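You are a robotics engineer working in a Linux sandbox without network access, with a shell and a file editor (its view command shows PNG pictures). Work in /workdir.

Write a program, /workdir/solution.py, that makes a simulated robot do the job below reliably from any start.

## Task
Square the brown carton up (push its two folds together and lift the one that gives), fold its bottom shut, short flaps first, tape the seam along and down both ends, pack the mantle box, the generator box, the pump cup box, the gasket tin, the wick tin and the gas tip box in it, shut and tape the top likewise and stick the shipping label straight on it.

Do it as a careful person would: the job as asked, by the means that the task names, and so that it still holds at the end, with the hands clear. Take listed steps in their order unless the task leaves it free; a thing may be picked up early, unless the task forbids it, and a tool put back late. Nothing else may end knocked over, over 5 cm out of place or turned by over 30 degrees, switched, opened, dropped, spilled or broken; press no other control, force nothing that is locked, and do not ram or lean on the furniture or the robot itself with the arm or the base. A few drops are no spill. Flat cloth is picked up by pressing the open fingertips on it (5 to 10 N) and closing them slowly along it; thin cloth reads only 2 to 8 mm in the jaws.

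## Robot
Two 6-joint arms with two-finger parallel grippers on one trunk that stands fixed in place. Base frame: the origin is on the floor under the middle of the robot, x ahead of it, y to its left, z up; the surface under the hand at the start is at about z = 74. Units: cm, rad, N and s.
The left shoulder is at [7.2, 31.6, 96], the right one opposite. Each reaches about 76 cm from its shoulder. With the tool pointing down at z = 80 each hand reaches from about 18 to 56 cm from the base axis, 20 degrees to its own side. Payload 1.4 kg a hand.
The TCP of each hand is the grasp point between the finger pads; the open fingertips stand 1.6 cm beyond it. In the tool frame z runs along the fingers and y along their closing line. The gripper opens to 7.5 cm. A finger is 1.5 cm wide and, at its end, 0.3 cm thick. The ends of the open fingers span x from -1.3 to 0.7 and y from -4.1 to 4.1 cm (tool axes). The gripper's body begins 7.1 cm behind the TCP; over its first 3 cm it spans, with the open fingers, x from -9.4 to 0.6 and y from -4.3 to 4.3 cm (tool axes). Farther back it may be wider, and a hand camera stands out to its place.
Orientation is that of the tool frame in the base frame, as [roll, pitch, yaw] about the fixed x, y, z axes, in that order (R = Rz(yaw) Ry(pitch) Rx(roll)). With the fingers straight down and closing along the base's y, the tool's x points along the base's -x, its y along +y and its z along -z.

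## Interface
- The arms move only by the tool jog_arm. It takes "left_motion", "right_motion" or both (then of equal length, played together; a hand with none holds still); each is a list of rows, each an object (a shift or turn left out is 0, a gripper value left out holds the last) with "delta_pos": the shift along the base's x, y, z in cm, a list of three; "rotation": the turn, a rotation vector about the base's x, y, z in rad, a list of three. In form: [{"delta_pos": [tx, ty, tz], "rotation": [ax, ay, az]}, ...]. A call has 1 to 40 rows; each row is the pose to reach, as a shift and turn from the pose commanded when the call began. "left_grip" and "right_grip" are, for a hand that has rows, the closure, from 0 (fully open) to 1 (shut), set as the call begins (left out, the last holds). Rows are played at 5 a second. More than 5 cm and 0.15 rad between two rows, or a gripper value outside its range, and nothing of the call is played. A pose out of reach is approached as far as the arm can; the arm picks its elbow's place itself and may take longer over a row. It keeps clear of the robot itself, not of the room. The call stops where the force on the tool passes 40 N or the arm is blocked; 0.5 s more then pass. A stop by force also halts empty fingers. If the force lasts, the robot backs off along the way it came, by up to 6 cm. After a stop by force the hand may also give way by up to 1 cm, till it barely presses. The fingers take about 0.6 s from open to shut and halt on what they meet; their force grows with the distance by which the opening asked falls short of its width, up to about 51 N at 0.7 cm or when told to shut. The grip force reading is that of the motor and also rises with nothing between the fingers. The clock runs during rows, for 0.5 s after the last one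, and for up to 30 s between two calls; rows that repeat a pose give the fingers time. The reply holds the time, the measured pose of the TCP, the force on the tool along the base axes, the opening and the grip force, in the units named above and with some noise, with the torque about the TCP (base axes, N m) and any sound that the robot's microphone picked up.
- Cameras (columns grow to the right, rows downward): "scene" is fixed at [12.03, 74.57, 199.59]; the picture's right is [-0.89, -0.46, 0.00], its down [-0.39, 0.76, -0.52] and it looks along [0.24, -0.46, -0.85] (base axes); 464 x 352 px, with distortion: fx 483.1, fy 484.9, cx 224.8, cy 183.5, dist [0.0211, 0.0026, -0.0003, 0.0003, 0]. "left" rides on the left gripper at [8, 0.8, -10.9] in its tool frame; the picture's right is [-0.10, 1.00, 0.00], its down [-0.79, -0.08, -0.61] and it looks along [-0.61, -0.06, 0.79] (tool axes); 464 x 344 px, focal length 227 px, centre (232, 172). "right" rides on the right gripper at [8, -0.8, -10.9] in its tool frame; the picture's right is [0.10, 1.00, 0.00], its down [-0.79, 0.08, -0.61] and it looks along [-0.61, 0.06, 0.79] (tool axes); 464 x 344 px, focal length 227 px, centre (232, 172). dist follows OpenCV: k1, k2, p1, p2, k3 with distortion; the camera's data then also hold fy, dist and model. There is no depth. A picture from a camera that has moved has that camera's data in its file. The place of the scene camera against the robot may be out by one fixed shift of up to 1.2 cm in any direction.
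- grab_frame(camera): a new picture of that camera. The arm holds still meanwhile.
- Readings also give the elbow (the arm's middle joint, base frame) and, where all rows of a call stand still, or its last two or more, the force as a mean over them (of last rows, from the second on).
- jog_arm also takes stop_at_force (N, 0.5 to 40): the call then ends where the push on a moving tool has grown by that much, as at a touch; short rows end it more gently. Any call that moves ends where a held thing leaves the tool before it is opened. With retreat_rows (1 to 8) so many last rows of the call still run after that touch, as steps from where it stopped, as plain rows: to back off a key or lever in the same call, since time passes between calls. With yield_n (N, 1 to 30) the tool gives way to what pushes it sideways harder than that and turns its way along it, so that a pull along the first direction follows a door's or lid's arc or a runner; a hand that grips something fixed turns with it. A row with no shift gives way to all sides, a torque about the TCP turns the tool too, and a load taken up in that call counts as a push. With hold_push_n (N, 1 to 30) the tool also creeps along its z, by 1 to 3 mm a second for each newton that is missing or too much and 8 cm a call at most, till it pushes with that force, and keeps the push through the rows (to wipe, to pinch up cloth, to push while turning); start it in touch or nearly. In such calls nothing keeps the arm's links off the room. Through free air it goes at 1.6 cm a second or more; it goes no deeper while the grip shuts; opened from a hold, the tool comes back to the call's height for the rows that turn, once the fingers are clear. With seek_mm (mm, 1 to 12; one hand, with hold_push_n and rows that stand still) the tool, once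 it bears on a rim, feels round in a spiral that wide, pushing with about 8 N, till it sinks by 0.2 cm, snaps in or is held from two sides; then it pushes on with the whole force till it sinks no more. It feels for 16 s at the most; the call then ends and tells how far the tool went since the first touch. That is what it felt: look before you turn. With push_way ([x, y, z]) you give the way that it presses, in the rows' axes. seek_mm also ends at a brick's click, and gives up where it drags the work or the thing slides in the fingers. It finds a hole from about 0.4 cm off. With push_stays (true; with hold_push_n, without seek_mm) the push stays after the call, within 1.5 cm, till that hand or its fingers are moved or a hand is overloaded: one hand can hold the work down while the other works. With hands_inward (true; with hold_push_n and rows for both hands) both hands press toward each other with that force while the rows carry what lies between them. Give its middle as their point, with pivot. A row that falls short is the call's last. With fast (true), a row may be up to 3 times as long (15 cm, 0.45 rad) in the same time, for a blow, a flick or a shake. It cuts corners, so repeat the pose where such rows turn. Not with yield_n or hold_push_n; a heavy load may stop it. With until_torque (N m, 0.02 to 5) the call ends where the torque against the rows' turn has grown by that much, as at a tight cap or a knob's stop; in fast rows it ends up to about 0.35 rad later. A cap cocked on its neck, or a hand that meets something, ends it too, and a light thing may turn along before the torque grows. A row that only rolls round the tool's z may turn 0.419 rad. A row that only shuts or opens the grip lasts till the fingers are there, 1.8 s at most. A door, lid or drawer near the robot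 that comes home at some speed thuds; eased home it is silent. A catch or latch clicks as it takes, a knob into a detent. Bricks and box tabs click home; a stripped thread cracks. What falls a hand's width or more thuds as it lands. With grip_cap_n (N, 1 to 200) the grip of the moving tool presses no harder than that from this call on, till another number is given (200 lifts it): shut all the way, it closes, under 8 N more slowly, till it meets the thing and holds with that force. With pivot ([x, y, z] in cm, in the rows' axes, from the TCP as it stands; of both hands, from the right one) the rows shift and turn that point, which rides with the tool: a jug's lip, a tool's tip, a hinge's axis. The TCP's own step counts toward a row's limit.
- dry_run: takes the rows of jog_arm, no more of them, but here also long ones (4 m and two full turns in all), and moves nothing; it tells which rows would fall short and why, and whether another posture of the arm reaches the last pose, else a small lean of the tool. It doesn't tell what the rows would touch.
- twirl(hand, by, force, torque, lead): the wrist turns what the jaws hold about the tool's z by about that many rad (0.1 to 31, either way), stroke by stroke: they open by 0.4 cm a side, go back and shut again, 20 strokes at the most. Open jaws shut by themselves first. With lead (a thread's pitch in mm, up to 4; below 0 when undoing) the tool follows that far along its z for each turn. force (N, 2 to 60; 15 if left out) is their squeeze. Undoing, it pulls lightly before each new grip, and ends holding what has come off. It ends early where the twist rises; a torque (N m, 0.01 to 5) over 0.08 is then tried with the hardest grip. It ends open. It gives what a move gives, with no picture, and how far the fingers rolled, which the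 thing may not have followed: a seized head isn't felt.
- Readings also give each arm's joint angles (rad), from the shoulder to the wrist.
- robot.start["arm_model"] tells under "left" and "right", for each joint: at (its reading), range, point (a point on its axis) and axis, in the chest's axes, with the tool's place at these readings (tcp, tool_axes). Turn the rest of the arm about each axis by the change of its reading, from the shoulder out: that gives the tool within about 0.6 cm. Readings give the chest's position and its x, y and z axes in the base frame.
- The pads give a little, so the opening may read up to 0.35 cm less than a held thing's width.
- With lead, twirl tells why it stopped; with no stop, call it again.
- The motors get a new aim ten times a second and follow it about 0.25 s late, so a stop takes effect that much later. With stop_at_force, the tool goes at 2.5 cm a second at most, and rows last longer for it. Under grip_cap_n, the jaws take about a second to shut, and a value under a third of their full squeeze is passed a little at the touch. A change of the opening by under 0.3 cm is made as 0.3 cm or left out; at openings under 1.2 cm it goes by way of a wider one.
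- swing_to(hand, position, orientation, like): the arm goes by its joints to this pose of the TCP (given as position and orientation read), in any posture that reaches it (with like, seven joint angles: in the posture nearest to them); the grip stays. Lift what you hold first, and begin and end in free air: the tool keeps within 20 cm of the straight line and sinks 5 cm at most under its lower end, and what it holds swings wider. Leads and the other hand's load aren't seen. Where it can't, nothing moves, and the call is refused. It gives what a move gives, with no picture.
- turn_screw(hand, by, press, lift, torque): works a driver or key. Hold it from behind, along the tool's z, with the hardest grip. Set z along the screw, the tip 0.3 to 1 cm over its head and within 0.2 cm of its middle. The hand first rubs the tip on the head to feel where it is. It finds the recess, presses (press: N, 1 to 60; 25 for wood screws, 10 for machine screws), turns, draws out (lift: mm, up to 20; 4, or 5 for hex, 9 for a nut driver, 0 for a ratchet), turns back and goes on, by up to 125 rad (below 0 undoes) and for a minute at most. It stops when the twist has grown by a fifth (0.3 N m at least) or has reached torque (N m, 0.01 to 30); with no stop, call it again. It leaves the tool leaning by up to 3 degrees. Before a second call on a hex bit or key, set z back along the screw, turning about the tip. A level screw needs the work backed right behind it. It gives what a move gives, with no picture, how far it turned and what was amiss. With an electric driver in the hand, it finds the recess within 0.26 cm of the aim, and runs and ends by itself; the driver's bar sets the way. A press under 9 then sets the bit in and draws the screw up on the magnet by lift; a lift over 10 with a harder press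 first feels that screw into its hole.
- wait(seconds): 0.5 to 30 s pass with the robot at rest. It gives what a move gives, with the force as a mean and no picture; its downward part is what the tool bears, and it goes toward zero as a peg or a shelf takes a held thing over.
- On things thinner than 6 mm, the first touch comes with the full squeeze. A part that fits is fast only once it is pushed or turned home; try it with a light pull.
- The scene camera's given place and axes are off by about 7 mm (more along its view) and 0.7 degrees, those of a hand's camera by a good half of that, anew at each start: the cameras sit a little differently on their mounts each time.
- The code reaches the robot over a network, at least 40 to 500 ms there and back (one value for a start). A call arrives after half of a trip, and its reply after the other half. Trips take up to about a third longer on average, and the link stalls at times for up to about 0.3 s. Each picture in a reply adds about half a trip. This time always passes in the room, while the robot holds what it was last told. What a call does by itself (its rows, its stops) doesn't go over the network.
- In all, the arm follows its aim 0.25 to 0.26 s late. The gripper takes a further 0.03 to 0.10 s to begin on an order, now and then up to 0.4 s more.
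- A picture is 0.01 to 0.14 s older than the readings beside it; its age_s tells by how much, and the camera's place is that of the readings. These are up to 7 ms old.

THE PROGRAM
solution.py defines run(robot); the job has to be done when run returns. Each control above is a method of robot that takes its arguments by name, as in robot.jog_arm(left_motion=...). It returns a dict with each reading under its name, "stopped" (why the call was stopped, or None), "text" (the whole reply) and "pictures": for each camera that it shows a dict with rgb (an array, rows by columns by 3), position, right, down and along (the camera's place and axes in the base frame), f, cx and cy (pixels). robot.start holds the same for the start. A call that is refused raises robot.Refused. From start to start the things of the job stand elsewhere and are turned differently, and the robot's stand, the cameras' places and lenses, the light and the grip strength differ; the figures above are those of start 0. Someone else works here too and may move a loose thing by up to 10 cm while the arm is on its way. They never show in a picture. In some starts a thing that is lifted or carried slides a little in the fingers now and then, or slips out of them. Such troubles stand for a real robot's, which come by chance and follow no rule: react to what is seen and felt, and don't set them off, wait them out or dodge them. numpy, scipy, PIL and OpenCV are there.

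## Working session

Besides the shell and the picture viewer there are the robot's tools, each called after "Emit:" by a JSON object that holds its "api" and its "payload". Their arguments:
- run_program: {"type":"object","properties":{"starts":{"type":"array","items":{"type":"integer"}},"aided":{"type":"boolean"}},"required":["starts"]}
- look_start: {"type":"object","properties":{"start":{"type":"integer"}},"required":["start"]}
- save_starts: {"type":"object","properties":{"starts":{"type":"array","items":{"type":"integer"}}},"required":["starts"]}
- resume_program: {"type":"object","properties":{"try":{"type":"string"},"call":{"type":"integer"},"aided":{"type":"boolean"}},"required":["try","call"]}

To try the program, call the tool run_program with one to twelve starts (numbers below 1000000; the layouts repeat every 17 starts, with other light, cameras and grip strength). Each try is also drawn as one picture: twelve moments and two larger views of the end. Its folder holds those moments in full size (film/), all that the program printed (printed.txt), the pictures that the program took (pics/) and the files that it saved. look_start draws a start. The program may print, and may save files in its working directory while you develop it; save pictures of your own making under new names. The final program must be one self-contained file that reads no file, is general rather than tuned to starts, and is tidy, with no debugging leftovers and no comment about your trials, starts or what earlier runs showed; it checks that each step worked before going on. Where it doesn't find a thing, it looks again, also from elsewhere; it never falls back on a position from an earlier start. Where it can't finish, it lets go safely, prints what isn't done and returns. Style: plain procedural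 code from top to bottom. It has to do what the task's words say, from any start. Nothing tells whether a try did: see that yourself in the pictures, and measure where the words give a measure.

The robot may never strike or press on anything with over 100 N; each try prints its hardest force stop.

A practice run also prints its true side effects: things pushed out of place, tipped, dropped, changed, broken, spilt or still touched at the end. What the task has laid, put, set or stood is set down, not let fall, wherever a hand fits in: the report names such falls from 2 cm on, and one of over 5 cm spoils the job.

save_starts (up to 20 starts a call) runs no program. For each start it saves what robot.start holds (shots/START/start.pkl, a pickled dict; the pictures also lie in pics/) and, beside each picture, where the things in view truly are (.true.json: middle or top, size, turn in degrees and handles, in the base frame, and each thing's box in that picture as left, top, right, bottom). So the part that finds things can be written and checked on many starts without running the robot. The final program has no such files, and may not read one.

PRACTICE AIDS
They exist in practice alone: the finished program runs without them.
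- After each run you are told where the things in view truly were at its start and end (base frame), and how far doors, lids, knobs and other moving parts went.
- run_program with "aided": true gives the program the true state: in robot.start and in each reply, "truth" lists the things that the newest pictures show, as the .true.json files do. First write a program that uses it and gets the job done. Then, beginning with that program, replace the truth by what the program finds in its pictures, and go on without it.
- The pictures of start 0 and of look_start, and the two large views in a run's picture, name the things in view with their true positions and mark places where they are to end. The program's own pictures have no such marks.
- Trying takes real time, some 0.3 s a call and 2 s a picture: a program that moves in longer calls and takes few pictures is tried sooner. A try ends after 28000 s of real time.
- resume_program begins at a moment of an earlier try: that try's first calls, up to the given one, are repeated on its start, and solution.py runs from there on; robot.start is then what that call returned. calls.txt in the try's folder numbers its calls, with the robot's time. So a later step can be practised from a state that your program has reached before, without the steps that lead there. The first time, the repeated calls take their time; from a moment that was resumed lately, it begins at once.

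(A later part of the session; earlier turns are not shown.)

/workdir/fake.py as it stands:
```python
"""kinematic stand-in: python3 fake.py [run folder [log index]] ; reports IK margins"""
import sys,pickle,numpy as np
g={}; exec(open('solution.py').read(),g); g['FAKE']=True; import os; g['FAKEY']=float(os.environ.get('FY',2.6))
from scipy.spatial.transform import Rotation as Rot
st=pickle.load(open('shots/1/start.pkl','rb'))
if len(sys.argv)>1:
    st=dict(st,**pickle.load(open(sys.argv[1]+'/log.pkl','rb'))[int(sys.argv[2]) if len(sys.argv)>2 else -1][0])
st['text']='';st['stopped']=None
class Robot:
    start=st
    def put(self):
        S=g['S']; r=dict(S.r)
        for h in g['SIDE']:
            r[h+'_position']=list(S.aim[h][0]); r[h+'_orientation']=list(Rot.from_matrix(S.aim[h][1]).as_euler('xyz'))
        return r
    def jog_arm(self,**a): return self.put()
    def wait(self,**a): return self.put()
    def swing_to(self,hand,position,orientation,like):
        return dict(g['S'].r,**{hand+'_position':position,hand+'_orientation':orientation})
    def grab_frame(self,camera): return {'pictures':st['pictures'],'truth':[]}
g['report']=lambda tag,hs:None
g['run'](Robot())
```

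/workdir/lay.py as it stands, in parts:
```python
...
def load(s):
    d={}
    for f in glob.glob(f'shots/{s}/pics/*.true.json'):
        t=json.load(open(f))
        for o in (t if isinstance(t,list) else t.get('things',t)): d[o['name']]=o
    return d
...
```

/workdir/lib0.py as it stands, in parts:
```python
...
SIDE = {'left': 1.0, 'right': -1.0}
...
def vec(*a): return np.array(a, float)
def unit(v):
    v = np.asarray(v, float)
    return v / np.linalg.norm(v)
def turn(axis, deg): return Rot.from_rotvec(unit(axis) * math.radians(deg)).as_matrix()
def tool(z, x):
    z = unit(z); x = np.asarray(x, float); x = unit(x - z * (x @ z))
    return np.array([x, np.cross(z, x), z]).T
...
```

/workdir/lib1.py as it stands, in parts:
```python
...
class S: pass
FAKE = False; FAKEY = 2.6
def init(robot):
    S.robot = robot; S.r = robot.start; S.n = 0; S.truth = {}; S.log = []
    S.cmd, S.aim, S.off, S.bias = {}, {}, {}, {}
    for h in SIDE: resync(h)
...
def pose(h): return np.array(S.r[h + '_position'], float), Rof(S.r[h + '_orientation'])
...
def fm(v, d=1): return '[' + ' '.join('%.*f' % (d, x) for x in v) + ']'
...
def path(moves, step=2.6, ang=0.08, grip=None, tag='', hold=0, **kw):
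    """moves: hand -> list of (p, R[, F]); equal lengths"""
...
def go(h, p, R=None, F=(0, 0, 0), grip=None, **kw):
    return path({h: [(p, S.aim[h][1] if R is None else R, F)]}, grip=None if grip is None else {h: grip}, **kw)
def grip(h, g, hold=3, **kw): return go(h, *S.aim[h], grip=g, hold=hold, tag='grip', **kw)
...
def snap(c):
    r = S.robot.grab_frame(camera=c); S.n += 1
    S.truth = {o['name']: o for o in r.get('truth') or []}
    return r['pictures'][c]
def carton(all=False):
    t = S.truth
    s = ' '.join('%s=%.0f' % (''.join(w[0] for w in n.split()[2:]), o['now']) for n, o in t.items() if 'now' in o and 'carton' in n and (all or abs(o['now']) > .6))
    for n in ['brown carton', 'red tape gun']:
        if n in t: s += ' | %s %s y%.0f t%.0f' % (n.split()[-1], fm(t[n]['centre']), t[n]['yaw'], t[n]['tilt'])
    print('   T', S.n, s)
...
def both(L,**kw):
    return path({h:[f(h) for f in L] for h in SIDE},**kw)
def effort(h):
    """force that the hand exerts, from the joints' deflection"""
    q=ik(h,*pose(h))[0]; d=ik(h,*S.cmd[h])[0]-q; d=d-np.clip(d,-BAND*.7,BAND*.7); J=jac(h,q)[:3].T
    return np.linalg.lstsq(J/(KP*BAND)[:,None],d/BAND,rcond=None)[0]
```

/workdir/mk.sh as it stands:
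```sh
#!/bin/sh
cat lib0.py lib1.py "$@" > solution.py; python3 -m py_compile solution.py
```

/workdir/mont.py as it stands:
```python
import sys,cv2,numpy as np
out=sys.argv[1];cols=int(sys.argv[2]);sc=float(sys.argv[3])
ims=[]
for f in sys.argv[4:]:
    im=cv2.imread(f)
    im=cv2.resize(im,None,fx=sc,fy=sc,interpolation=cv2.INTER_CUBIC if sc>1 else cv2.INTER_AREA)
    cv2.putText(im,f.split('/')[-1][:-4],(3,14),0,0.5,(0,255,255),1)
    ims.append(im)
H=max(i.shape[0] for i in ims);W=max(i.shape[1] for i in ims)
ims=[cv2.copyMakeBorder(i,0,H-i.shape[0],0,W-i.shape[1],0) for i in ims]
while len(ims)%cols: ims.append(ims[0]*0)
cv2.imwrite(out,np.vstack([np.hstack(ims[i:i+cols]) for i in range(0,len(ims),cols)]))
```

View /workdir/v/m.png

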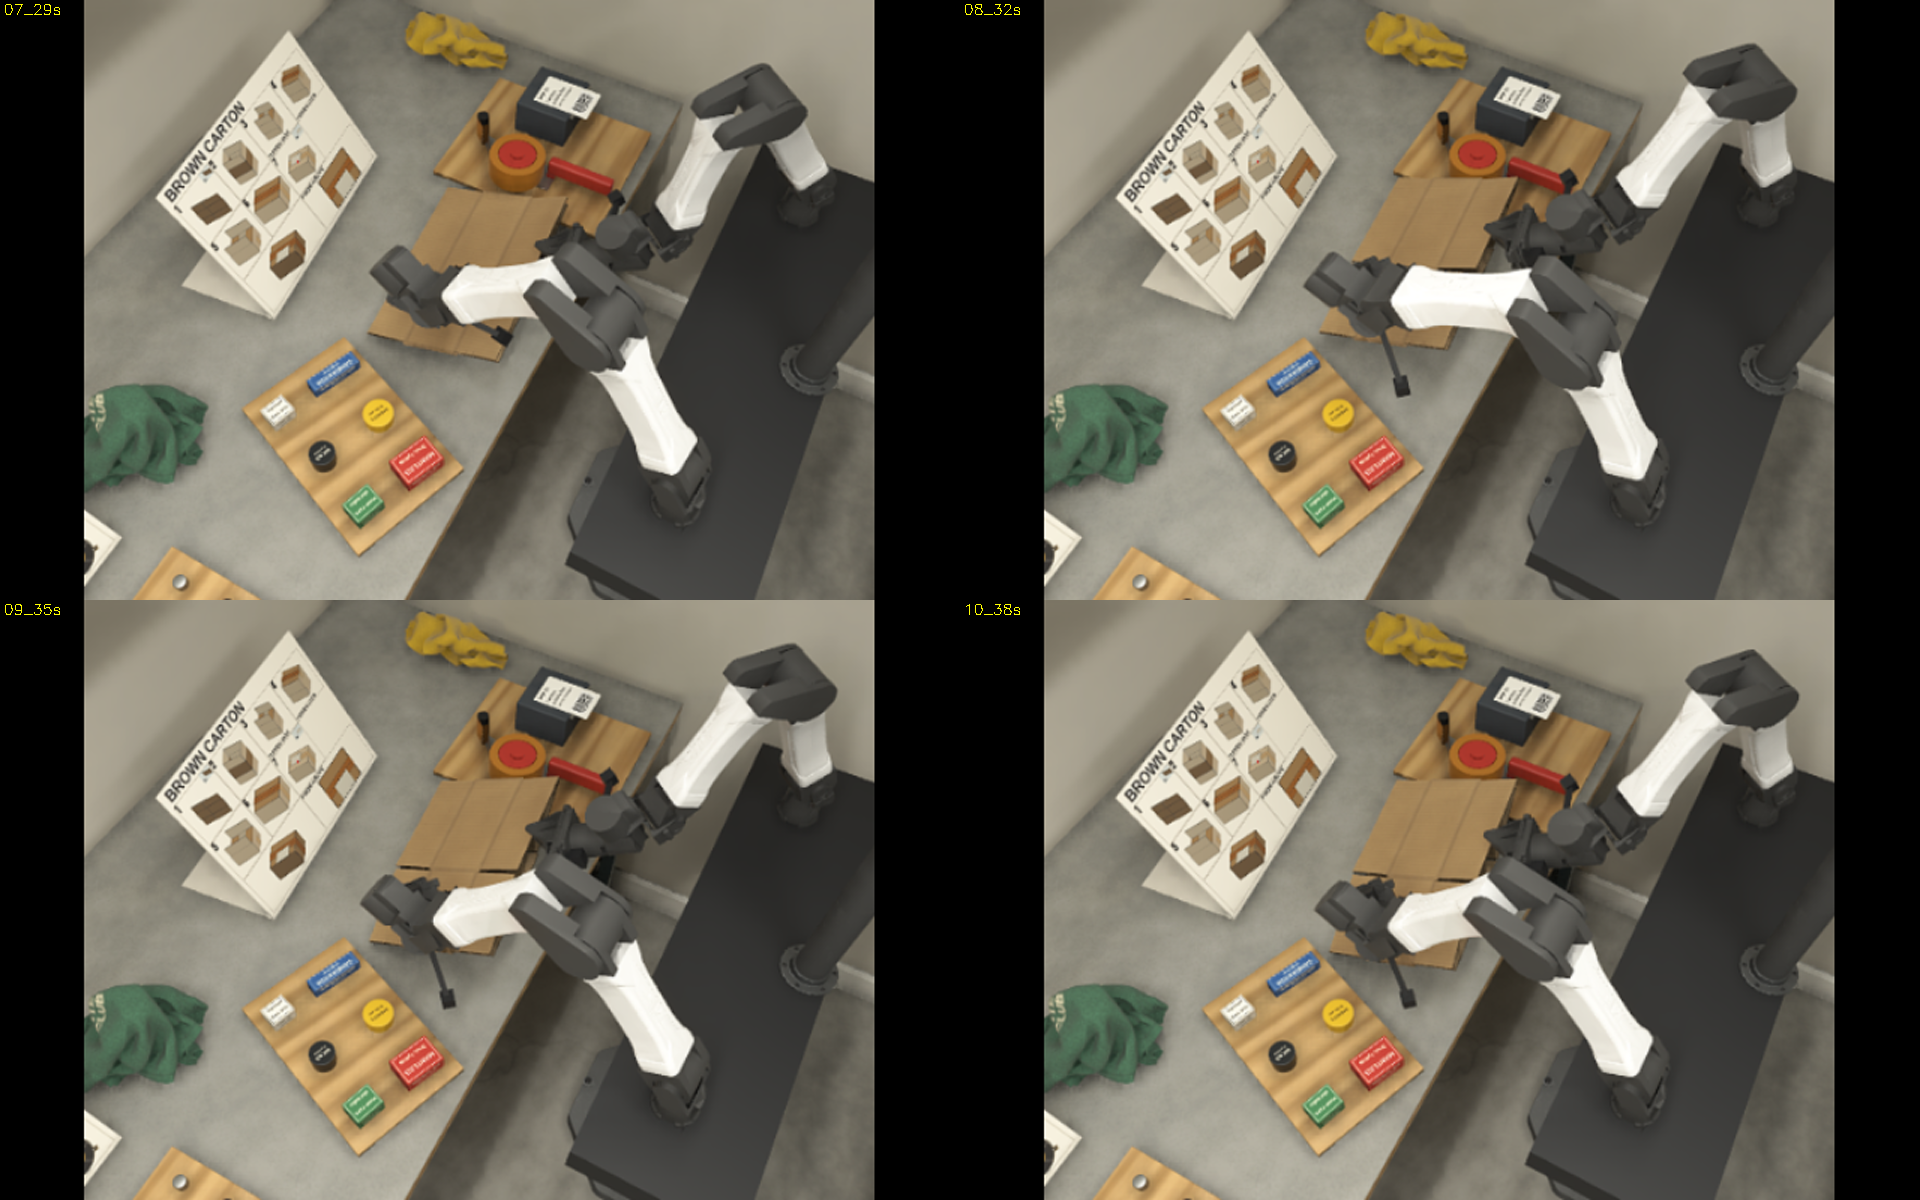

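```bash
cd /workdir
cat > e11.py <<'E'
PS=-12
def flapframe(u,n,b):
    b,ps=np.radians([b,PS]); d=n*np.cos(b)-Z*np.sin(b)
    return tool(d*np.cos(ps)+u*np.sin(ps),u)
def see(cam='scene'):
    if not FAKE: snap(cam); carton()
def square(far,u,n,gu=13.2,gn=-12.2):
    """far: far edge of the front top flap at u=0"""
    def at(h,t,push=0,back=0,up=0):
        pit=np.interp(t,[60,100],[15,0]); T=turn(-u,pit); N,M=T@n,T@Z
        a=u*math.cos(math.radians(t))+M*math.sin(math.radians(t))
        fold=far-12.9*N-11.2*u+.35*M
        G=fold+15*a+(gu-4)*u+gn*N+np.interp(t,[0,30],[1.8,1])*M; C=fold-2*N
        F=unit(G-C)*push
        if h=='right': return G,flapframe(u,n,np.interp(t,[0,30],[27,20])+pit-15),-F-np.interp(t,[75,100],[0,7])*Z
        R=tool(-Z+.4*n+np.interp(t,[40,100],[.05,.8])*u,-n)
        tip=C-(.4+back)*u; tip=tip+R[:,2]*(tip[2]-74.6)/-R[2,2]
        return tip-1.5*R[:,2]+up*Z,R,F
    path({'left':[at('left',2,0,4,9),at('left',2,0,3)]},tag='#',step=1.5)
    go('left',*at('left',2,0,-.5),step=.6); see()
    both([lambda h:at(h,2,10)],step=.6); see()
    for t,f in ((15,12),(35,11),(60,7),(80,4),(100,2)):
        both([lambda h:at(h,t,f)],step=.7); see()
    for t in (115,132):
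        both([lambda h:at(h,t,0,(t-100)*.3,(t-100)*.1)],step=.7); see()
    path({'right':[at('right',110),at('right',90)[:2]]},step=1); see()
def run(robot):
    init(robot)
    u=turn(Z,-84)@X; n=np.cross(Z,u)
    square(vec(52.5,10.1,74)+12.4*n,u,n)
E
./mk.sh e11.py; python3 fake.py runs/050_start1 8 | tail -20
```

```text
(no output)
```

Emit:
{"api": "resume_program", "payload": {"try": "runs/050_start1", "call": 11, "aided": true}}

```text
start 1: the program ran to its end; ended at 56 s after 21 calls; force stops 0; side effects: or carton back bottom is still touched; picture: runs/051_start1/film.png
truly, at the start (base frame, cm): brown carton middle [51.4, 10.1, 74.2], turned -88.0 degrees; mantle box middle [43.4, 39.2, 76.7], turned 67.0 degrees; brown carton inside top [46.9, 9.9, 81.8], turned -88.0 degrees; generator box middle [63.7, 32.1, 76.4], turned 68.0 degrees; pump cup box middle [47.1, 49.1, 76.6], turned 72.0 degrees; gasket tin middle [53.0, 35.1, 76.4], turned 67.0 degrees; wick tin middle [56.9, 45.4, 76.8], turned 72.0 degrees; gas tip box middle [67.6, 42.4, 76.5], turned 72.0 degrees; shipping label middle [54.4, -39.9, 82.7], turned -89.0 degrees; brown carton back bottom flap middle [43.0, -5.2, 75.1], turned to 0.0 degrees (shut 90.0, open 0.0); brown carton front bottom flap middle [42.5, 9.8, 74.2], turned to 0.0 degrees (shut 90.0, open 0.0); brown carton left bottom flap middle [42.8, 13.3, 74.8], turned to 0.0 degrees (shut 90.0, open 0.0); brown carton back wall middle [51.9, -4.9, 75.1], turned to 178.0 degrees (shut 90.0, open 0.0); brown carton left wall middle [51.3, 13.6, 74.8], turned to 2.0 degrees (shut 90.0, open 0.0); brown carton back top flap middle [60.7, -4.7, 75.1], turned to 0.0 degrees (shut 90.0, open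 0.0); red tape gun middle [53.5, -24.4, 78.1], turned 1.0 degrees
truly, at the end (base frame, cm): brown carton middle [52.9, 11.1, 74.3], turned -81.0 degrees; mantle box middle [43.4, 39.2, 76.7], turned 67.0 degrees; brown carton inside top [48.3, 10.3, 81.9], turned -81.0 degrees; generator box middle [63.7, 32.1, 76.4], turned 68.0 degrees; pump cup box middle [47.1, 49.1, 76.6], turned 72.0 degrees; gasket tin middle [53.0, 35.1, 76.4], turned 67.0 degrees; wick tin middle [56.9, 45.4, 76.8], turned 72.0 degrees; gas tip box middle [67.6, 42.4, 76.5], turned 72.0 degrees; shipping label middle [54.4, -39.9, 82.7], turned -89.0 degrees; brown carton back bottom flap middle [43.0, 14.0, 89.1], turned to -5.2 degrees (shut 90.0, open 0.0); brown carton left wall middle [50.5, 24.3, 81.6], turned to 107.2 degrees (shut 90.0, open 0.0); brown carton left bottom flap middle [42.2, 22.9, 81.4], turned to -0.0 degrees (shut 90.0, open 0.0); brown carton left top flap middle [58.9, 25.7, 81.8], turned to -1.2 degrees (shut 90.0, open 0.0); brown carton back wall middle [51.8, 15.4, 89.0], turned to 72.8 degrees (shut 90.0, open 0.0); order board middle [55.4, 40.0, 74.6], turned 69.0 degrees; brown carton front bottom flap middle [44.2, 9.6, 74.2], turned to 1.7 degrees (shut 90.0, open 0.0)
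truly, parts that move: brown carton back bottom flap turns from 90 (shut) to 0 (open) degrees: 0 at the start, -11.1 to 0 on the way, -5.2 at the end; brown carton front bottom flap turns from 90 (shut) to 0 (open) degrees: 0 at the start, 0 to 1.7 on the way, 1.7 at the end; brown carton left bottom flap turns from 90 (shut) to 0 (open) degrees: 0 at the start, 0 to 0 on the way, -0 at the end; brown carton back wall turns from 90 (shut) to 0 (open) degrees: 178 at the start, 72.8 to 178 on the way, 72.8 at the end; brown carton left wall turns from 90 (shut) to 0 (open) degrees: 2 at the start, 2 to 107.2 on the way, 107.2 at the end; brown carton back top flap turns from 90 (shut) to 0 (open) degrees: 0 at the start, 0 to 0 on the way, 0 at the end; brown carton front top flap turns from 90 (shut) to 0 (open) degrees: 0 at the start, 0 to 2.5 on the way, 1.3 at the end; brown carton left top flap turns from 90 (shut) to 0 (open) degrees: 0 at the start, -1.4 to 0 on the way, -1.2 at the end
2  l p[50.1 21.5 76.6] e[-0.2 0.6 0.6] a[0 -0 -0] F[-5 2 1] w0.00  
   T 3 bbf=-11 rbf=-1 lw=2 bw=178 ltf=-1 ftf=2
4  l p[49.3 20.6 76.4] e[-1.0 -0.8 0.4] a[-2 2 -2] F[4 8 -1] w0.00
4  r p[42.8 -4.7 83.2] e[0.0 -0.7 0.2] a[-1 -0 -2] F[1 -4 -5] w0.27  
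   T 5 bbf=-10 rbf=-1 lw=2 bw=178 ltf=-1 ftf=2
6  l p[49.1 20.5 76.4] e[-1.2 -0.9 0.4] a[-2 2 -2] F[2 9 -3] w0.00
6  r p[42.9 -4.5 84.3] e[-0.5 -1.1 -1.7] a[-3 3 -1] F[1 -10 -3] w0.27  
   T 7 bbf=-10 rbf=-1 lw=4 bw=176 ltf=-1 ftf=2
8  l p[49.5 21.2 76.5] e[-0.8 -0.2 0.5] a[-1 1 -2] F[2 10 -3] w0.00
8  r p[43.3 -3.4 86.6] e[-1.1 -2.3 -3.5] a[-7 5 -2] F[-2 -13 -1] w0.27  
   T 9 bbf=-9 rbf=-1 lw=7 bw=173 ltf=-1 ftf=2
10  l p[50.3 21.6 76.8] e[-0.1 0.7 0.9] a[1 -0 -0] F[3 5 -4] w0.00
10  r p[44.9 1.9 92.8] e[-0.1 -1.9 -1.5] a[-4 1 -3] F[1 -7 1] w0.27  
   T 11 bbf=-6 lw=45 rbf=-1 bw=135 ltf=-1 | carton [52.8 10.7 77.6] y-84 t16
12  l p[48.5 21.7 76.2] e[-0.7 0.6 0.3] a[2 1 1] F[2 2 -1] w0.00
12  r p[42.1 8.2 93.5] e[-0.1 -0.3 0.2] a[1 -0 -1] F[-2 -8 6] w0.27  
   T 13 bbf=-3 lw=80 bw=100 ltf=-1 rbf=-1 | carton [51.7 10.8 76.2] y-81 t9
14  l p[47.5 22.6 76.3] e[-0.6 0.2 0.6] a[-0 0 -0] F[-0 1 0] w0.00
14  r p[39.5 12.8 90.0] e[0.2 -0.6 -0.1] a[-1 0 -1] F[-1 -4 9] w0.27  
   T 15 bbf=-5 lw=97 bw=83 ltf=-1 fbf=2 rbf=-1 ftf=1
16  l p[47.7 25.5 77.6] e[-0.0 -1.4 0.3] a[-1 -1 -0] F[-0 -1 -3] w0.00
16  r p[39.1 15.2 89.4] e[0.1 -1.8 0.5] a[-1 -0 -1] F[-0 -4 7] w0.27  right hand out of reach, approached as far as the arm can: row 5 (row 5: the arm would meet the robot's body; short by 0.5 cm and 0.0 rad)
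   T 17 bbf=-5 lw=107 ltf=-1 bw=73 fbf=2 rbf=-1
18  l p[47.9 26.4 77.9] e[0.8 -5.6 -1.0] a[-1 -1 -1] F[1 -1 -2] w0.00
18  r p[39.1 15.2 89.4] e[0.5 -5.5 2.9] a[-1 -0 -1] F[-1 -2 7] w0.27  right hand out of reach, approached as far as the arm can: row 1 (row 1: the arm would meet the robot's body; short by 1.5 cm and 0.017 rad)
   T 19 bbf=-5 lw=107 ltf=-1 bw=73 fbf=2 rbf=-1
20  r p[39.1 15.3 89.4] e[-1.7 4.4 -2.5] a[-0 -4 -1] F[0 -2 8] w0.27  right hand out of reach, approached as far as the arm can: row 1 (row 1: the arm would meet the robot's body; short by 1.5 cm and 0.035 rad)
   T 21 bbf=-5 lw=107 ltf=-1 bw=73 fbf=2 rbf=-1
```

```bash
cd /workdir
cat > e12.py <<'E'
PS=-12
def flapframe(u,n,b):
    b,ps=np.radians([b,PS]); d=n*np.cos(b)-Z*np.sin(b)
    return tool(d*np.cos(ps)+u*np.sin(ps),u)
def see(cam='scene'):
    if not FAKE: snap(cam); carton()
def square(far,u,n,gu=13.2,gn=-12.2):
    """far: far edge of the front top flap at u=0"""
    def at(h,t,push=0,back=0,up=0,sh=None):
        pit=np.interp(t,[60,100],[15,0]); T=turn(-u,pit); N,M=T@n,T@Z
        a=u*math.cos(math.radians(t))+M*math.sin(math.radians(t))
        fold=far-12.9*N+(np.interp(t,[35,90],[0,13]) -11.2 if sh is None else sh-11.2)*u+.35*M
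        G=fold+15*a+(gu-4)*u+gn*N+np.interp(t,[0,30],[1.8,1])*M; C=fold-2*N
        F=unit(G-C)*push
        if h=='right': return G,flapframe(u,n,np.interp(t,[0,30],[27,20])+pit-15+np.interp(t,[100,130],[0,8])),-F-np.interp(t,[75,100],[0,6])*Z
        R=tool(-Z+.4*n+np.interp(t,[40,100],[.05,.8])*u,-n)
        tip=C-(.4+back)*u; tip=tip+R[:,2]*(tip[2]-74.8)/-R[2,2]
        return tip-1.5*R[:,2]+up*Z,R,F
    path({'left':[at('left',2,0,4,9),at('left',2,0,3)]},tag='#',step=1.5)
    go('left',*at('left',2,0,-.5),step=.6,tag='#')
    both([lambda h:at(h,2,12)],step=.6,tag='#')
    for t,f in ((20,14),(40,12),(60,7),(80,4),(100,2)):
        both([lambda h:at(h,t,f)],step=.8,tag='#'); see()
    for t in (118,134):
        both([lambda h:at(h,t,0,(t-100)*.3,(t-100)*.1)],step=.7); see()
    p,R,_=S.aim['left']
    path({'right':[at('right',110),at('right',90)[:2]],'left':[(p+10*Z-4*u,R),(vec(35,35,95),R)]},step=1.2); see()
def stand(W,u,n):
    p,R=S.aim['right'][:2]
    B=np.array([u,n,Z]).T; Rg=B.T@flapframe(u,n,0)
    def at(pitch,yaw): return turn(Z,-yaw)@turn(Y,pitch)@np.array([-Y,X,Z]).T@Rg
    end=vec(W[0]+1.5,W[1]-8.6,98.5)
    path({'right':[(p+5*Z,at(30,0))]},step=1.5,ang=.07,tag='hang');see()
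    path({'right':[(vec(38,(p[1]+end[1])/2,103),at(60,0))]},step=1.5,ang=.07,tag='hang');see()
    path({'right':[(end+vec(-5,0,4),at(75,45)),(end+vec(-2,0,2),at(80,90))]},step=1.5,ang=.07,tag='hang');see()
    go('right',end,step=.5,hold=2);see()
def run(robot):
    init(robot)
    u=turn(Z,-84)@X; n=np.cross(Z,u)
    square(vec(52.5,10.1,74)+12.4*n,u,n)
    stand((45,-3),u,n)
E
./mk.sh e12.py; python3 fake.py runs/050_start1 8 | tail -20
```

```text
MARGIN -0.12 right hang 13 [44.5 -11.6 100.5] [0.50 0.81 0.57 1.66 1.82 0.47]
MARGIN -0.12 right  14 [44.8 -11.6 100.2] [0.49 0.82 0.56 1.66 1.82 0.46]
```

```bash
cd /workdir; sed -i 's/(end+vec(-2,0,2),at(80,90))/(end+vec(-2,0,2),at(96,90))/; s/at(75,45)/at(80,45)/; s/stand((45,-3)/stand((44,-5)/' e12.py; ./mk.sh e12.py; python3 fake.py runs/050_start1 8 | tail -20
```

```text
(no output)
```

Emit:
{"api": "resume_program", "payload": {"try": "runs/050_start1", "call": 11, "aided": true}}

```text
start 1: the program ran to its end; ended at 75 s after 27 calls; force stops 0; side effects: or carton back bottom is still touched; picture: runs/052_start1/film.png
truly, at the start (base frame, cm): brown carton middle [51.4, 10.1, 74.2], turned -88.0 degrees; mantle box middle [43.4, 39.2, 76.7], turned 67.0 degrees; brown carton inside top [46.9, 9.9, 81.8], turned -88.0 degrees; generator box middle [63.7, 32.1, 76.4], turned 68.0 degrees; pump cup box middle [47.1, 49.1, 76.6], turned 72.0 degrees; gasket tin middle [53.0, 35.1, 76.4], turned 67.0 degrees; wick tin middle [56.9, 45.4, 76.8], turned 72.0 degrees; gas tip box middle [67.6, 42.4, 76.5], turned 72.0 degrees; shipping label middle [54.4, -39.9, 82.7], turned -89.0 degrees; brown carton back bottom flap middle [43.0, -5.2, 75.1], turned to 0.0 degrees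 (shut 90.0, open 0.0); brown carton front bottom flap middle [42.5, 9.8, 74.2], turned to 0.0 degrees (shut 90.0, open 0.0); brown carton left bottom flap middle [42.8, 13.3, 74.8], turned to 0.0 degrees (shut 90.0, open 0.0); brown carton back wall middle [51.9, -4.9, 75.1], turned to 178.0 degrees (shut 90.0, open 0.0); brown carton left wall middle [51.3, 13.6, 74.8], turned to 2.0 degrees (shut 90.0, open 0.0); brown carton back top flap middle [60.7, -4.7, 75.1], turned to 0.0 degrees (shut 90.0, open 0.0); red tape gun middle [53.5, -24.4, 78.1], turned 1.0 degrees
truly, at the end (base frame, cm): brown carton middle [47.9, 1.7, 87.1], turned 179.0 degrees; mantle box middle [43.4, 39.2, 76.7], turned 67.0 degrees; brown carton inside top [47.5, -5.9, 91.6], turned 179.0 degrees; generator box middle [63.7, 32.1, 76.4], turned 68.0 degrees; pump cup box middle [47.1, 49.1, 76.6], turned 72.0 degrees; gasket tin middle [53.0, 35.1, 76.4], turned 67.0 degrees; wick tin middle [56.9, 45.4, 76.8], turned 72.0 degrees; gas tip box middle [67.6, 42.4, 76.5], turned 72.0 degrees; shipping label middle [54.4, -39.9, 82.7], turned -89.0 degrees; brown carton back bottom flap middle [43.0, -13.3, 95.9], turned to -6.6 degrees (shut 90.0, open 0.0); brown carton back wall middle [43.4, -13.0, 87.1], turned to 106.2 degrees (shut 90.0, open 0.0); brown carton right bottom flap middle [34.2, -5.3, 95.1], turned to 1.4 degrees (shut 90.0, open 0.0); brown carton left bottom flap middle [56.4, -5.9, 96.1], turned to -0.0 degrees (shut 90.0, open 0.0); brown carton front bottom flap middle [47.5, 1.8, 96.0], turned to 0.2 degrees (shut 90.0, open 0.0); brown carton right wall middle [34.5, -5.3, 86.6], turned to 73.8 degrees (shut 90.0, open 0.0); brown carton left wall middle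 [56.8, -5.9, 87.6], turned to 73.8 degrees (shut 90.0, open 0.0)
truly, parts that move: brown carton back bottom flap turns from 90 (shut) to 0 (open) degrees: 0 at the start, -12.6 to 0 on the way, -6.6 at the end; brown carton front bottom flap turns from 90 (shut) to 0 (open) degrees: 0 at the start, 0 to 0.2 on the way, 0.2 at the end; brown carton left bottom flap turns from 90 (shut) to 0 (open) degrees: 0 at the start, 0 to 0 on the way, -0 at the end; brown carton back wall turns from 90 (shut) to 0 (open) degrees: 178 at the start, 45 to 178 on the way, 106.2 at the end; brown carton left wall turns from 90 (shut) to 0 (open) degrees: 2 at the start, 2 to 135 on the way, 73.8 at the end; brown carton back top flap turns from 90 (shut) to 0 (open) degrees: 0 at the start, -1.1 to 0 on the way, -1.1 at the end; brown carton right bottom flap turns from 90 (shut) to 0 (open) degrees: -1.1 at the start, -1.1 to 1.5 on the way, 1.4 at the end; brown carton left top flap turns from 90 (shut) to 0 (open) degrees: -1.3 at the start, -1.4 to -1.2 on the way, -1.2 at the end
   T 5 bbf=-10 rbf=-1 lw=3 bw=177 ltf=-1 | carton [51.9 9.5 77.9] y-82 t17
   T 7 bbf=-8 rbf=-1 lw=4 bw=176 ltf=-1 | carton [52.5 9.1 79.1] y-83 t20
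   T 9 bbf=-5 rbf=-1 lw=29 bw=151 ltf=-1 | carton [53.1 5.3 79.0] y-86 t20
   T 11 bbf=-3 lw=77 bw=103 ltf=-1 rbf=-1 | carton [52.4 0.6 76.2] y-81 t9
   T 13 bbf=-3 lw=89 bw=91 ltf=-1 rbf=-1 | carton [52.8 0.3 74.4] y-81 t1
14  l p[48.5 15.0 78.1] e[-0.3 0.0 0.4] a[0 -0 -1] F[6 0 -3] w0.00
14  r p[40.0 4.9 89.5] e[-0.2 0.1 0.9] a[-1 -1 0] F[-2 -2 6] w0.28  
   T 15 bbf=-7 lw=110 ltf=-1 bw=70 rbf=-1 | carton [53.4 0.0 74.2] y-80 t0
16  l p[47.7 19.8 79.5] e[-0.6 0.0 0.2] a[-0 1 -0] F[4 -1 -3] w0.00
16  r p[39.6 8.1 86.5] e[-0.3 -0.1 0.4] a[-1 -1 -0] F[-2 -5 7] w0.28  
   T 17 bbf=-11 lw=135 bw=45 ltf=-1 btf=-1 | carton [53.9 -2.2 74.2] y-80 t0
18  r p[41.8 -2.1 91.6] e[-0.3 -0.1 -0.3] a[-1 1 0] F[2 3 -5] w0.27
18  l p[34.8 35.0 95.6] e[-0.2 0.0 0.6] a[0 -0 -0] F[0 -1 -2] w0.00  
   T 19 bbf=-7 bw=89 rbf=2 lw=91 btf=-1 | carton [53.3 -1.8 74.6] y-79 t3
20 hang r p[42.1 -2.0 97.5] e[-0.0 0.1 0.6] a[-0 -1 0] F[0 0 -5] w0.27  
   T 21 bbf=-13 bw=98 rbf=2 lw=82 btf=-1 | carton [48.7 -0.2 77.7] y-86 t16
22 hang r p[38.0 -7.7 103.3] e[0.0 0.1 0.3] a[-0 -1 1] F[-1 -0 -1] w0.27  
   T 23 bbf=-9 bw=112 rbf=1 rw=68 lw=68 btf=-1 | carton [33.5 -2.4 84.2] y-88 t50
24 hang r p[43.2 -13.6 100.2] e[-0.3 -0.0 -0.3] a[-1 0 -0] F[6 3 2] w0.27  
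   T 25 bbf=-7 bw=106 rbf=1 rw=74 lw=74 btf=-1 | carton [47.1 1.6 87.7] y179 t88
26  r p[44.3 -13.8 99.3] e[-1.2 -0.2 0.8] a[-0 1 0] F[-7 -3 -0] w0.27  
   T 27 bbf=-7 bw=106 rbf=1 rw=74 lw=74 | carton [47.9 1.7 87.1] y179 t90
```

```bash
cd /workdir
python3 mont.py v/m.png 3 1.0 runs/052_start1/film/0[6-9]*.png runs/052_start1/film/1*.png
```

```text
(no output)
```

View /workdir/v/m.png

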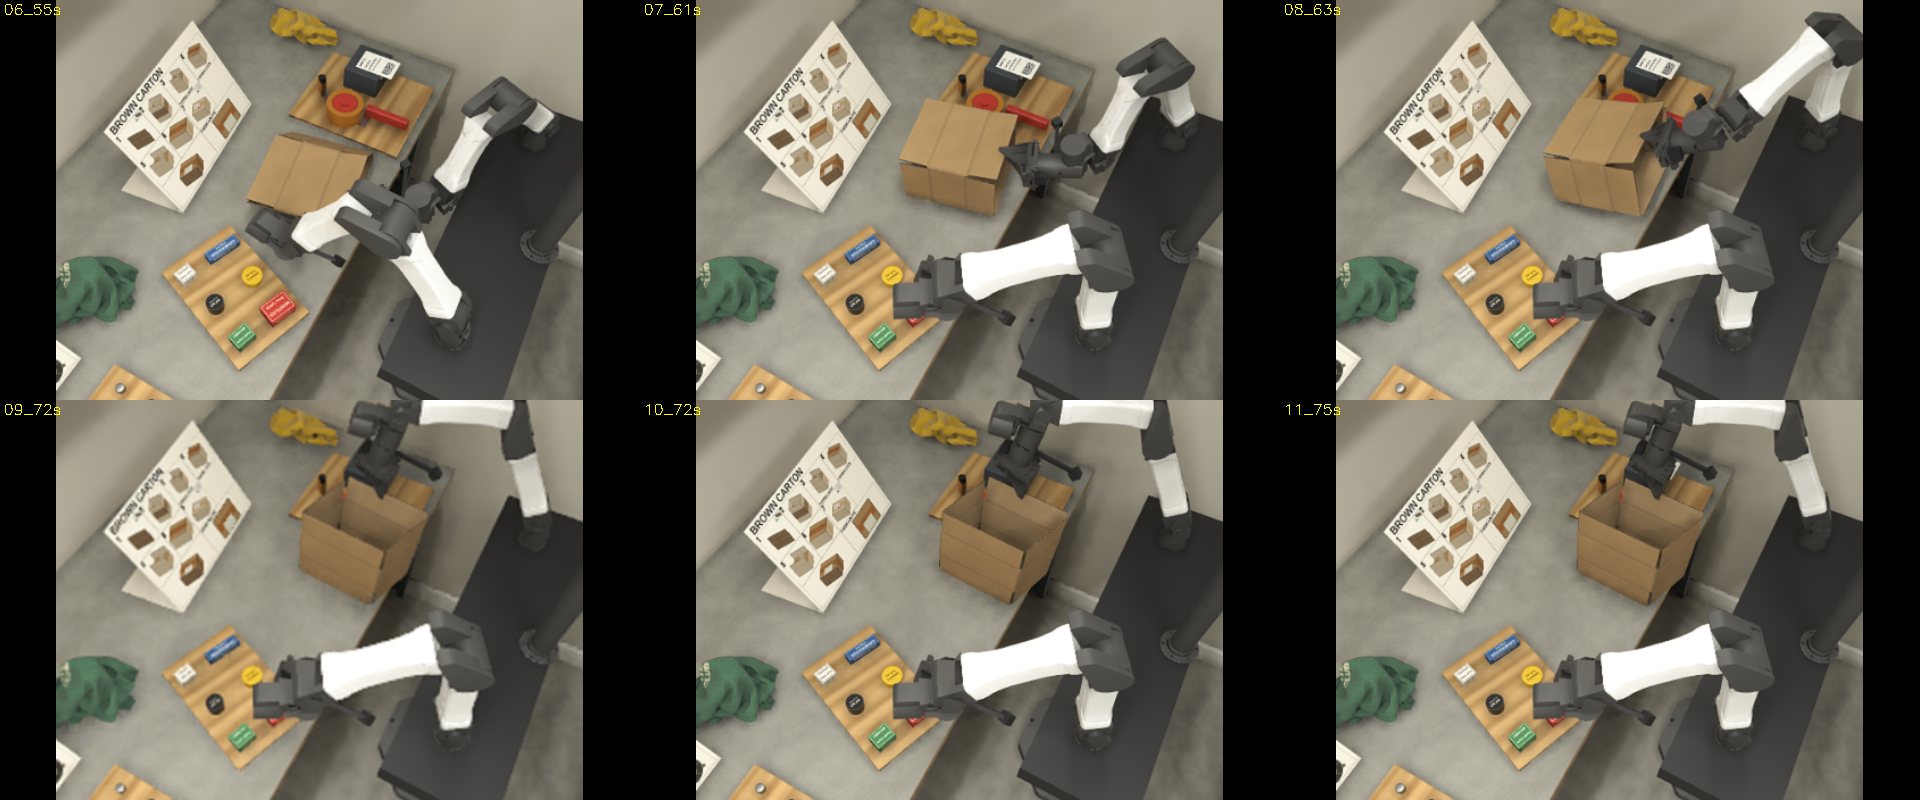

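```bash
cd /workdir; python3 - <<'E'
import json,glob
f=sorted(glob.glob('runs/052_start1/pics/*'))
print(f[-4:])
d=json.load(open('shots/1/pics/'+[x for x in __import__('os').listdir('shots/1/pics') if 'scene' in x and 'true' in x][0]))
for o in (d if isinstance(d,list) else d.get('things',d)):
    if 'flap' in o['name'] or 'tape' in o['name'] or 'label' in o['name']: print(o)
E
cat e9.py
```

```text
['runs/052_start1/pics/045_scene.json', 'runs/052_start1/pics/045_scene.png', 'runs/052_start1/pics/047_scene.json', 'runs/052_start1/pics/047_scene.png']
{'name': 'shipping label', 'centre': [54.4, -39.9, 82.7], 'size': [7.6, 11.4, 0.0], 'yaw': -89.0, 'tilt': 0, 'foot_top_z': [82.6, 82.8], 'box': [264, 45, 303, 70]}
{'name': 'brown carton back bottom flap', 'centre': [43.0, -5.2, 75.1], 'handles': [[40.1, -8.9, 75.1]], 'moves': 'turns', 'axis': [0.03, -1.0, 0.0], 'pivot': [46.8, -5.1, 75.1], 'now': 0.0, 'shut_open': [90.0, 0.0], 'box': [242, 128, 292, 188]}
{'name': 'brown carton front bottom flap', 'centre': [42.5, 9.8, 74.2], 'handles': [[39.4, 13.3, 74.2]], 'moves': 'turns', 'axis': [-0.03, 1.0, 0.0], 'pivot': [46.3, 9.9, 74.2], 'now': 0.0, 'shut_open': [90.0, 0.0], 'box': [221, 173, 273, 229]}
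{'name': 'brown carton left bottom flap', 'centre': [42.8, 13.3, 74.8], 'handles': [[39.9, 10.8, 74.9]], 'moves': 'turns', 'axis': [0.03, -1.0, 0.03], 'pivot': [46.6, 13.4, 74.8], 'now': 0.0, 'shut_open': [90.0, 0.0], 'box': [219, 178, 263, 227]}
{'name': 'brown carton back top flap', 'centre': [60.7, -4.7, 75.1], 'handles': [[63.7, -4.6, 75.1]], 'moves': 'turns', 'axis': [-0.03, 1.0, 0.0], 'pivot': [56.9, -4.8, 75.1], 'now': 0.0, 'shut_open': [90.0, 0.0], 'box': [192, 109, 242, 165]}
{'name': 'red tape gun', 'centre': [53.5, -24.4, 78.1], 'size': [30.7, 12.5, 5.8], 'yaw': 1.0, 'tilt': 0, 'foot_top_z': [75.2, 81.0], 'handles': [[44.2, -26.3, 78.1]], 'box': [231, 65, 295, 113]}
def hand(h,C,A,off,tilt,gap=0,F=0,dl=12):
    s=SIDE[h]; f,w,up=A.T; t=math.radians(tilt); f=turn(w,dl)@f
    z=-s*w*math.cos(t)+f*math.sin(t); R=tool(z,f)
    return C+A@off+s*w*(7.85+gap)-1.5*z,R,-s*w*F
def run(robot):
    init(robot)
    C,B=box(guess=(vec(51.5,4.35,85.3),turn(Z,-10.5)@np.array([Z,X,Y]).T))
    w=unit(B[:,2]*[1,1,0]); A=np.array([np.cross(w,Z),w,Z]).T; off=vec(0,0,4)
    for h in SIDE:
        p,R,_=hand(h,C,A,off,30,6); swing(h,p+6*Z,R)
    both([lambda h:hand(h,C,A,off,30,6),lambda h:hand(h,C,A,off,30,2)],grip={'left':0,'right':1},tag='#',step=1.5)
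    both([lambda h:hand(h,C,A,off,30,0),lambda h:hand(h,C,A,off,30,0,4)],step=.4,hold=2,tag='#')
    C2=vec(43,-5,92.5)
    both([lambda h:hand(h,vec(*C[:2],92.5),A,off,30,0,4)],step=1,tag='#');box()
    for a in (10,30,50,70,90):
        both([lambda h:hand(h,C2,turn(Y,a),off,30,0,4)],step=1,ang=.05,tag='#');print(fm(box()[1][:,1],2))
    C2[2]=86.7
    both([lambda h:hand(h,C2,turn(Y,90),off,30,0,4)],step=.6,tag='#',hold=2);box()
    both([lambda h:hand(h,C2,turn(Y,90),off,30,0,0),lambda h:hand(h,C2,turn(Y,90),off,30,4,0)],step=.8,tag='#')
    C,B=box();print(C,B)
    if B[2,1]>-.9: return
    w=unit(B[:,2]*[1,1,0]); f=np.cross(w,Z); H=vec(*C[:2],91.7)
    def at(h,a,gap=0,rho=5.3):
        s=SIDE[h]; o=s*w; r=math.radians(a); l=math.radians(55-a/5)
        z=unit(-o*math.sin(l)-Z*math.cos(l)+.25*f); R=tool(z,o)
        return H+7.5*o+s*2*f+rho*(Z*math.cos(r)-o*math.sin(r))+(.8+gap)*(o*math.cos(r)+Z*math.sin(r))-1.5*z,R
    both([lambda h:at(h,0,4)],grip={'left':1,'right':1},tag='#')
    both([lambda h:at(h,0,0)],step=.6,tag='#')
    for a in (15,30,50,70,90,110):
        if not both([lambda h:at(h,a-8),lambda h:at(h,a)],step=.5,tag='#'): break
        print(a,fm(effort('left')),fm(effort('right')));box()
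    both([lambda h:(pose(h)[0]+10*Z+SIDE[h]*8*w,at(h,30)[1])],tag='#');box()
```

```bash
cd /workdir; cat > e13.py <<'E'
def see(cam='scene'):
    if not FAKE: snap(cam); carton()
def run(robot):
    init(robot)
    H=vec(34.4,-5.3,91.7); o=vec(-.957,.29,0); w=np.cross(o,Z)
    def at(a,gap=0,rho=4.5):
        r=math.radians(a); l=math.radians(np.interp(a,[0,90,130],[25,10,0]))
        z=unit(-o*math.sin(l)-Z*math.cos(l)-.45*w); R=tool(z,w)
        return H+2*w+rho*(Z*math.cos(r)-o*math.sin(r))+(.5+gap)*(o*math.cos(r)+Z*math.sin(r))-1.5*z,R
    p,R=at(0,3)
    path({'left':[(p+8*w+3*Z,R),(p,R)]},tag='#')
    for top in (60,90,130):
        path({'left':[at(a) for a in range(0,top+1,10)]},step=.8); print(fm(effort('left')));see()
        path({'left':[at(a,1) for a in range(top,19,-10)]+[at(0,2)]},step=.8,tag='#');see()
    S.r=robot.wait(seconds=20) if not FAKE else S.r; see()
E
./mk.sh e13.py; python3 fake.py runs/052_start1 | tail -20
```

```text
[-0.0 -0.0 -0.1]
[-0.1 0.0 0.0]
[-0.1 0.0 0.1]
```

Emit:
{"api": "resume_program", "payload": {"try": "runs/052_start1", "call": 38, "aided": true}}

```text
start 1: the program ran to its end; ended at 133 s after 15 calls; force stops 0; side effects: or carton back bottom is still touched; picture: runs/053_start1/film.png
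truly, at the start (base frame, cm): brown carton middle [51.4, 10.1, 74.2], turned -88.0 degrees; mantle box middle [43.4, 39.2, 76.7], turned 67.0 degrees; brown carton inside top [46.9, 9.9, 81.8], turned -88.0 degrees; generator box middle [63.7, 32.1, 76.4], turned 68.0 degrees; pump cup box middle [47.1, 49.1, 76.6], turned 72.0 degrees; gasket tin middle [53.0, 35.1, 76.4], turned 67.0 degrees; wick tin middle [56.9, 45.4, 76.8], turned 72.0 degrees; gas tip box middle [67.6, 42.4, 76.5], turned 72.0 degrees; shipping label middle [54.4, -39.9, 82.7], turned -89.0 degrees; brown carton back bottom flap middle [43.0, -5.2, 75.1], turned to 0.0 degrees (shut 90.0, open 0.0); brown carton front bottom flap middle [42.5, 9.8, 74.2], turned to 0.0 degrees (shut 90.0, open 0.0); brown carton left bottom flap middle [42.8, 13.3, 74.8], turned to 0.0 degrees (shut 90.0, open 0.0); brown carton back wall middle [51.9, -4.9, 75.1], turned to 178.0 degrees (shut 90.0, open 0.0); brown carton left wall middle [51.3, 13.6, 74.8], turned to 2.0 degrees (shut 90.0, open 0.0); brown carton back top flap middle [60.7, -4.7, 75.1], turned to 0.0 degrees (shut 90.0, open 0.0); red tape gun middle [53.5, -24.4, 78.1], turned 1.0 degrees
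truly, at the end (base frame, cm): brown carton middle [51.2, 0.2, 87.0], turned 179.0 degrees; mantle box middle [43.4, 39.2, 76.7], turned 67.0 degrees; brown carton inside top [50.9, -7.4, 91.6], turned 179.0 degrees; generator box middle [63.7, 32.1, 76.4], turned 68.0 degrees; pump cup box middle [47.1, 49.1, 76.6], turned 72.0 degrees; gasket tin middle [53.0, 35.1, 76.4], turned 67.0 degrees; wick tin middle [56.9, 45.4, 76.8], turned 72.0 degrees; gas tip box middle [67.6, 42.4, 76.5], turned 72.0 degrees; shipping label middle [54.4, -39.9, 82.7], turned -89.0 degrees; brown carton back bottom flap middle [43.2, -13.4, 95.8], turned to -7.2 degrees (shut 90.0, open 0.0); brown carton right bottom flap middle [36.0, -5.9, 95.1], turned to 1.5 degrees (shut 90.0, open 0.0); brown carton back wall middle [43.6, -13.1, 87.0], turned to 119.2 degrees (shut 90.0, open 0.0); brown carton right wall middle [36.2, -6.0, 86.6], turned to 60.8 degrees (shut 90.0, open 0.0); brown carton left bottom flap middle [58.2, -6.7, 95.9], turned to -0.0 degrees (shut 90.0, open 0.0); brown carton front bottom flap middle [50.9, 0.4, 95.9], turned to 0.2 degrees (shut 90.0, open 0.0); brown carton left wall middle [58.5, -6.8, 87.4], turned to 60.8 degrees (shut 90.0, open 0.0)
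truly, parts that move: brown carton back bottom flap turns from 90 (shut) to 0 (open) degrees: 0 at the start, -12.6 to 0 on the way, -7.2 at the end; brown carton front bottom flap turns from 90 (shut) to 0 (open) degrees: 0 at the start, 0 to 0.2 on the way, 0.2 at the end; brown carton left bottom flap turns from 90 (shut) to 0 (open) degrees: 0 at the start, 0 to 0 on the way, -0 at the end; brown carton back wall turns from 90 (shut) to 0 (open) degrees: 178 at the start, 45 to 178 on the way, 119.2 at the end; brown carton left wall turns from 90 (shut) to 0 (open) degrees: 2 at the start, 2 to 135 on the way, 60.8 at the end; brown carton back top flap turns from 90 (shut) to 0 (open) degrees: 0 at the start, -1.1 to 0.1 on the way, 0.1 at the end; brown carton right bottom flap turns from 90 (shut) to 0 (open) degrees: -1.1 at the start, -1.1 to 8.8 on the way, 1.5 at the end; brown carton left top flap turns from 90 (shut) to 0 (open) degrees: -1.3 at the start, -1.4 to -1.2 on the way, -1.2 at the end
2  l p[38.0 -3.6 96.2] e[-0.3 0.2 0.5] a[0 1 -1] F[-6 3 -1] w0.00  
[2.4 -1.4 -2.8]
   T 3 rbf=3 bbf=-7 rw=52 bw=128 rtf=1 lw=52 | carton [53.0 -1.1 87.2] y179 t89
   T 5 bbf=-7 rbf=2 bw=119 rw=61 lw=61 | carton [51.0 0.3 87.1] y179 t89
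6  l p[38.9 -3.9 94.4] e[-0.3 0.2 0.8] a[-0 1 -1] F[-8 6 -2] w0.00  
[2.2 -1.4 -3.3]
   T 7 rbf=6 bbf=-8 rw=47 bw=133 rtf=1 | carton [54.0 -2.0 87.2] y178 t89
   T 9 bbf=-7 rbf=2 bw=121 rw=59 lw=59 | carton [51.6 0.0 87.1] y179 t89
10  l p[38.6 -3.9 91.9] e[-0.1 0.0 1.4] a[-1 0 -1] F[-8 5 -0] w0.00  
[1.5 -1.4 -4.6]
   T 11 bbf=-8 rbf=9 rw=40 bw=140 rtf=1 | carton [55.3 -3.5 87.2] y178 t89
   T 13 bbf=-7 rbf=2 bw=119 rw=61 lw=61 | carton [51.2 0.2 87.1] y179 t89
   T 14 bbf=-7 rbf=2 bw=119 rw=61 lw=61 | carton [51.2 0.2 87.0] y179 t89
```

```bash
cd /workdir
cat > e14.py <<'E'
def see(cam='scene'):
    if not FAKE: snap(cam); carton()
def frame(guess):
    """centre of the rim, direction of the long walls (away from robot), of the short walls (to the left)"""
    if FAKE: return guess
    see(); o=S.truth['brown carton']; a=[v['now'] for k,v in S.truth.items() if k.endswith(('left wall','right wall'))][0]
    f=-turn(Z,o['yaw'])@X; w=turn(Z,a)@f
    return np.array(o['centre'])-7.67*w,f,w
def run(robot):
    init(robot)
    p,R=pose('right')
    grip('right',.7,tag2=None) if 0 else go('right',p,R,grip=.7,hold=2,tag='#')
    R2=tool(vec(.3,.3,-1),R[:,0])
    go('right',p+vec(-1.5,-1.5,5),R2,tag='#')
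    C,f,w=frame((vec(45.6,-5.7,86.7),X,turn(Z,74)@X)); C[2]=91.8
    def at(h,a,gap=0,rho=4.5):
        s=-SIDE[h]; ww=turn(Z,np.interp(a,[0,50],[0,1])*math.degrees(math.asin(f@w)))@w
        o=s*np.cross(ww,Z); r=math.radians(a); l=math.radians(np.interp(a,[0,90,130],[40,33,27]) if h=='right' else 28)
        z=unit(s*ww*math.sin(l)-Z*math.cos(l)+.08*f); R=tool(z,-s*ww)
        return C+s*11*f+s*1.5*ww+rho*(Z*math.cos(r)-o*math.sin(r))+(.7+gap)*(o*math.cos(r)+Z*math.sin(r))-1.5*z,R
    def pre(h,k):
        p,R=at(h,0,2.5); return p-k*R[:,2]+SIDE[h]*k*.6*Y,R
    both([lambda h:pre(h,9),lambda h:pre(h,0)],grip={'left':1,'right':1},tag='#')
    both([lambda h:at(h,0)],step=.6,tag='#')
    for a in (20,40,60,90,115):
        both([lambda h:at(h,a-10),lambda h:at(h,a)],step=.6,tag='#'); print(a,fm(effort('left')),fm(effort('right')));see()
    both([lambda h:at(h,90),lambda h:at(h,50,2),lambda h:(at(h,50,2)[0]+7*Z+SIDE[h]*6*Y,at(h,0)[1])],step=1.2,tag='#');see()
E
./mk.sh e14.py; python3 fake.py runs/052_start1 | grep MARG
```

```text
MARGIN -0.13 right # 2 [57.4 -16.9 104.2] [0.13 0.96 0.24 1.53 0.96 -1.07]
MARGIN -0.07 right # 3 [59.2 -5.9 97.4] [0.33 1.11 0.24 1.26 1.06 -0.85]
MARGIN 0.07 right # 4 [55.7 -5.0 97.4] [0.37 0.93 0.56 1.18 1.05 -0.94]
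MARGIN 0.07 right # 5 [55.3 -5.0 97.3] [0.38 0.93 0.57 1.20 1.04 -0.97]
MARGIN -0.09 right # 9 [54.8 -5.1 98.0] [0.38 1.08 0.24 1.48 1.03 -1.13]
```

```bash
cd /workdir; sed -i 's/+.08\*f); R=tool/+.33*f); R=tool/; s/\[40,33,27\]/[35,30,25]/; s/p,R=at(h,0,2.5)/p,R=at(h,0,3)/; s/at(h,0)\],step=.6/at(h,0,.7)],step=.6/' e14.py; ./mk.sh e14.py; python3 fake.py runs/052_start1 | grep MARG
```

```text
(no output)
```

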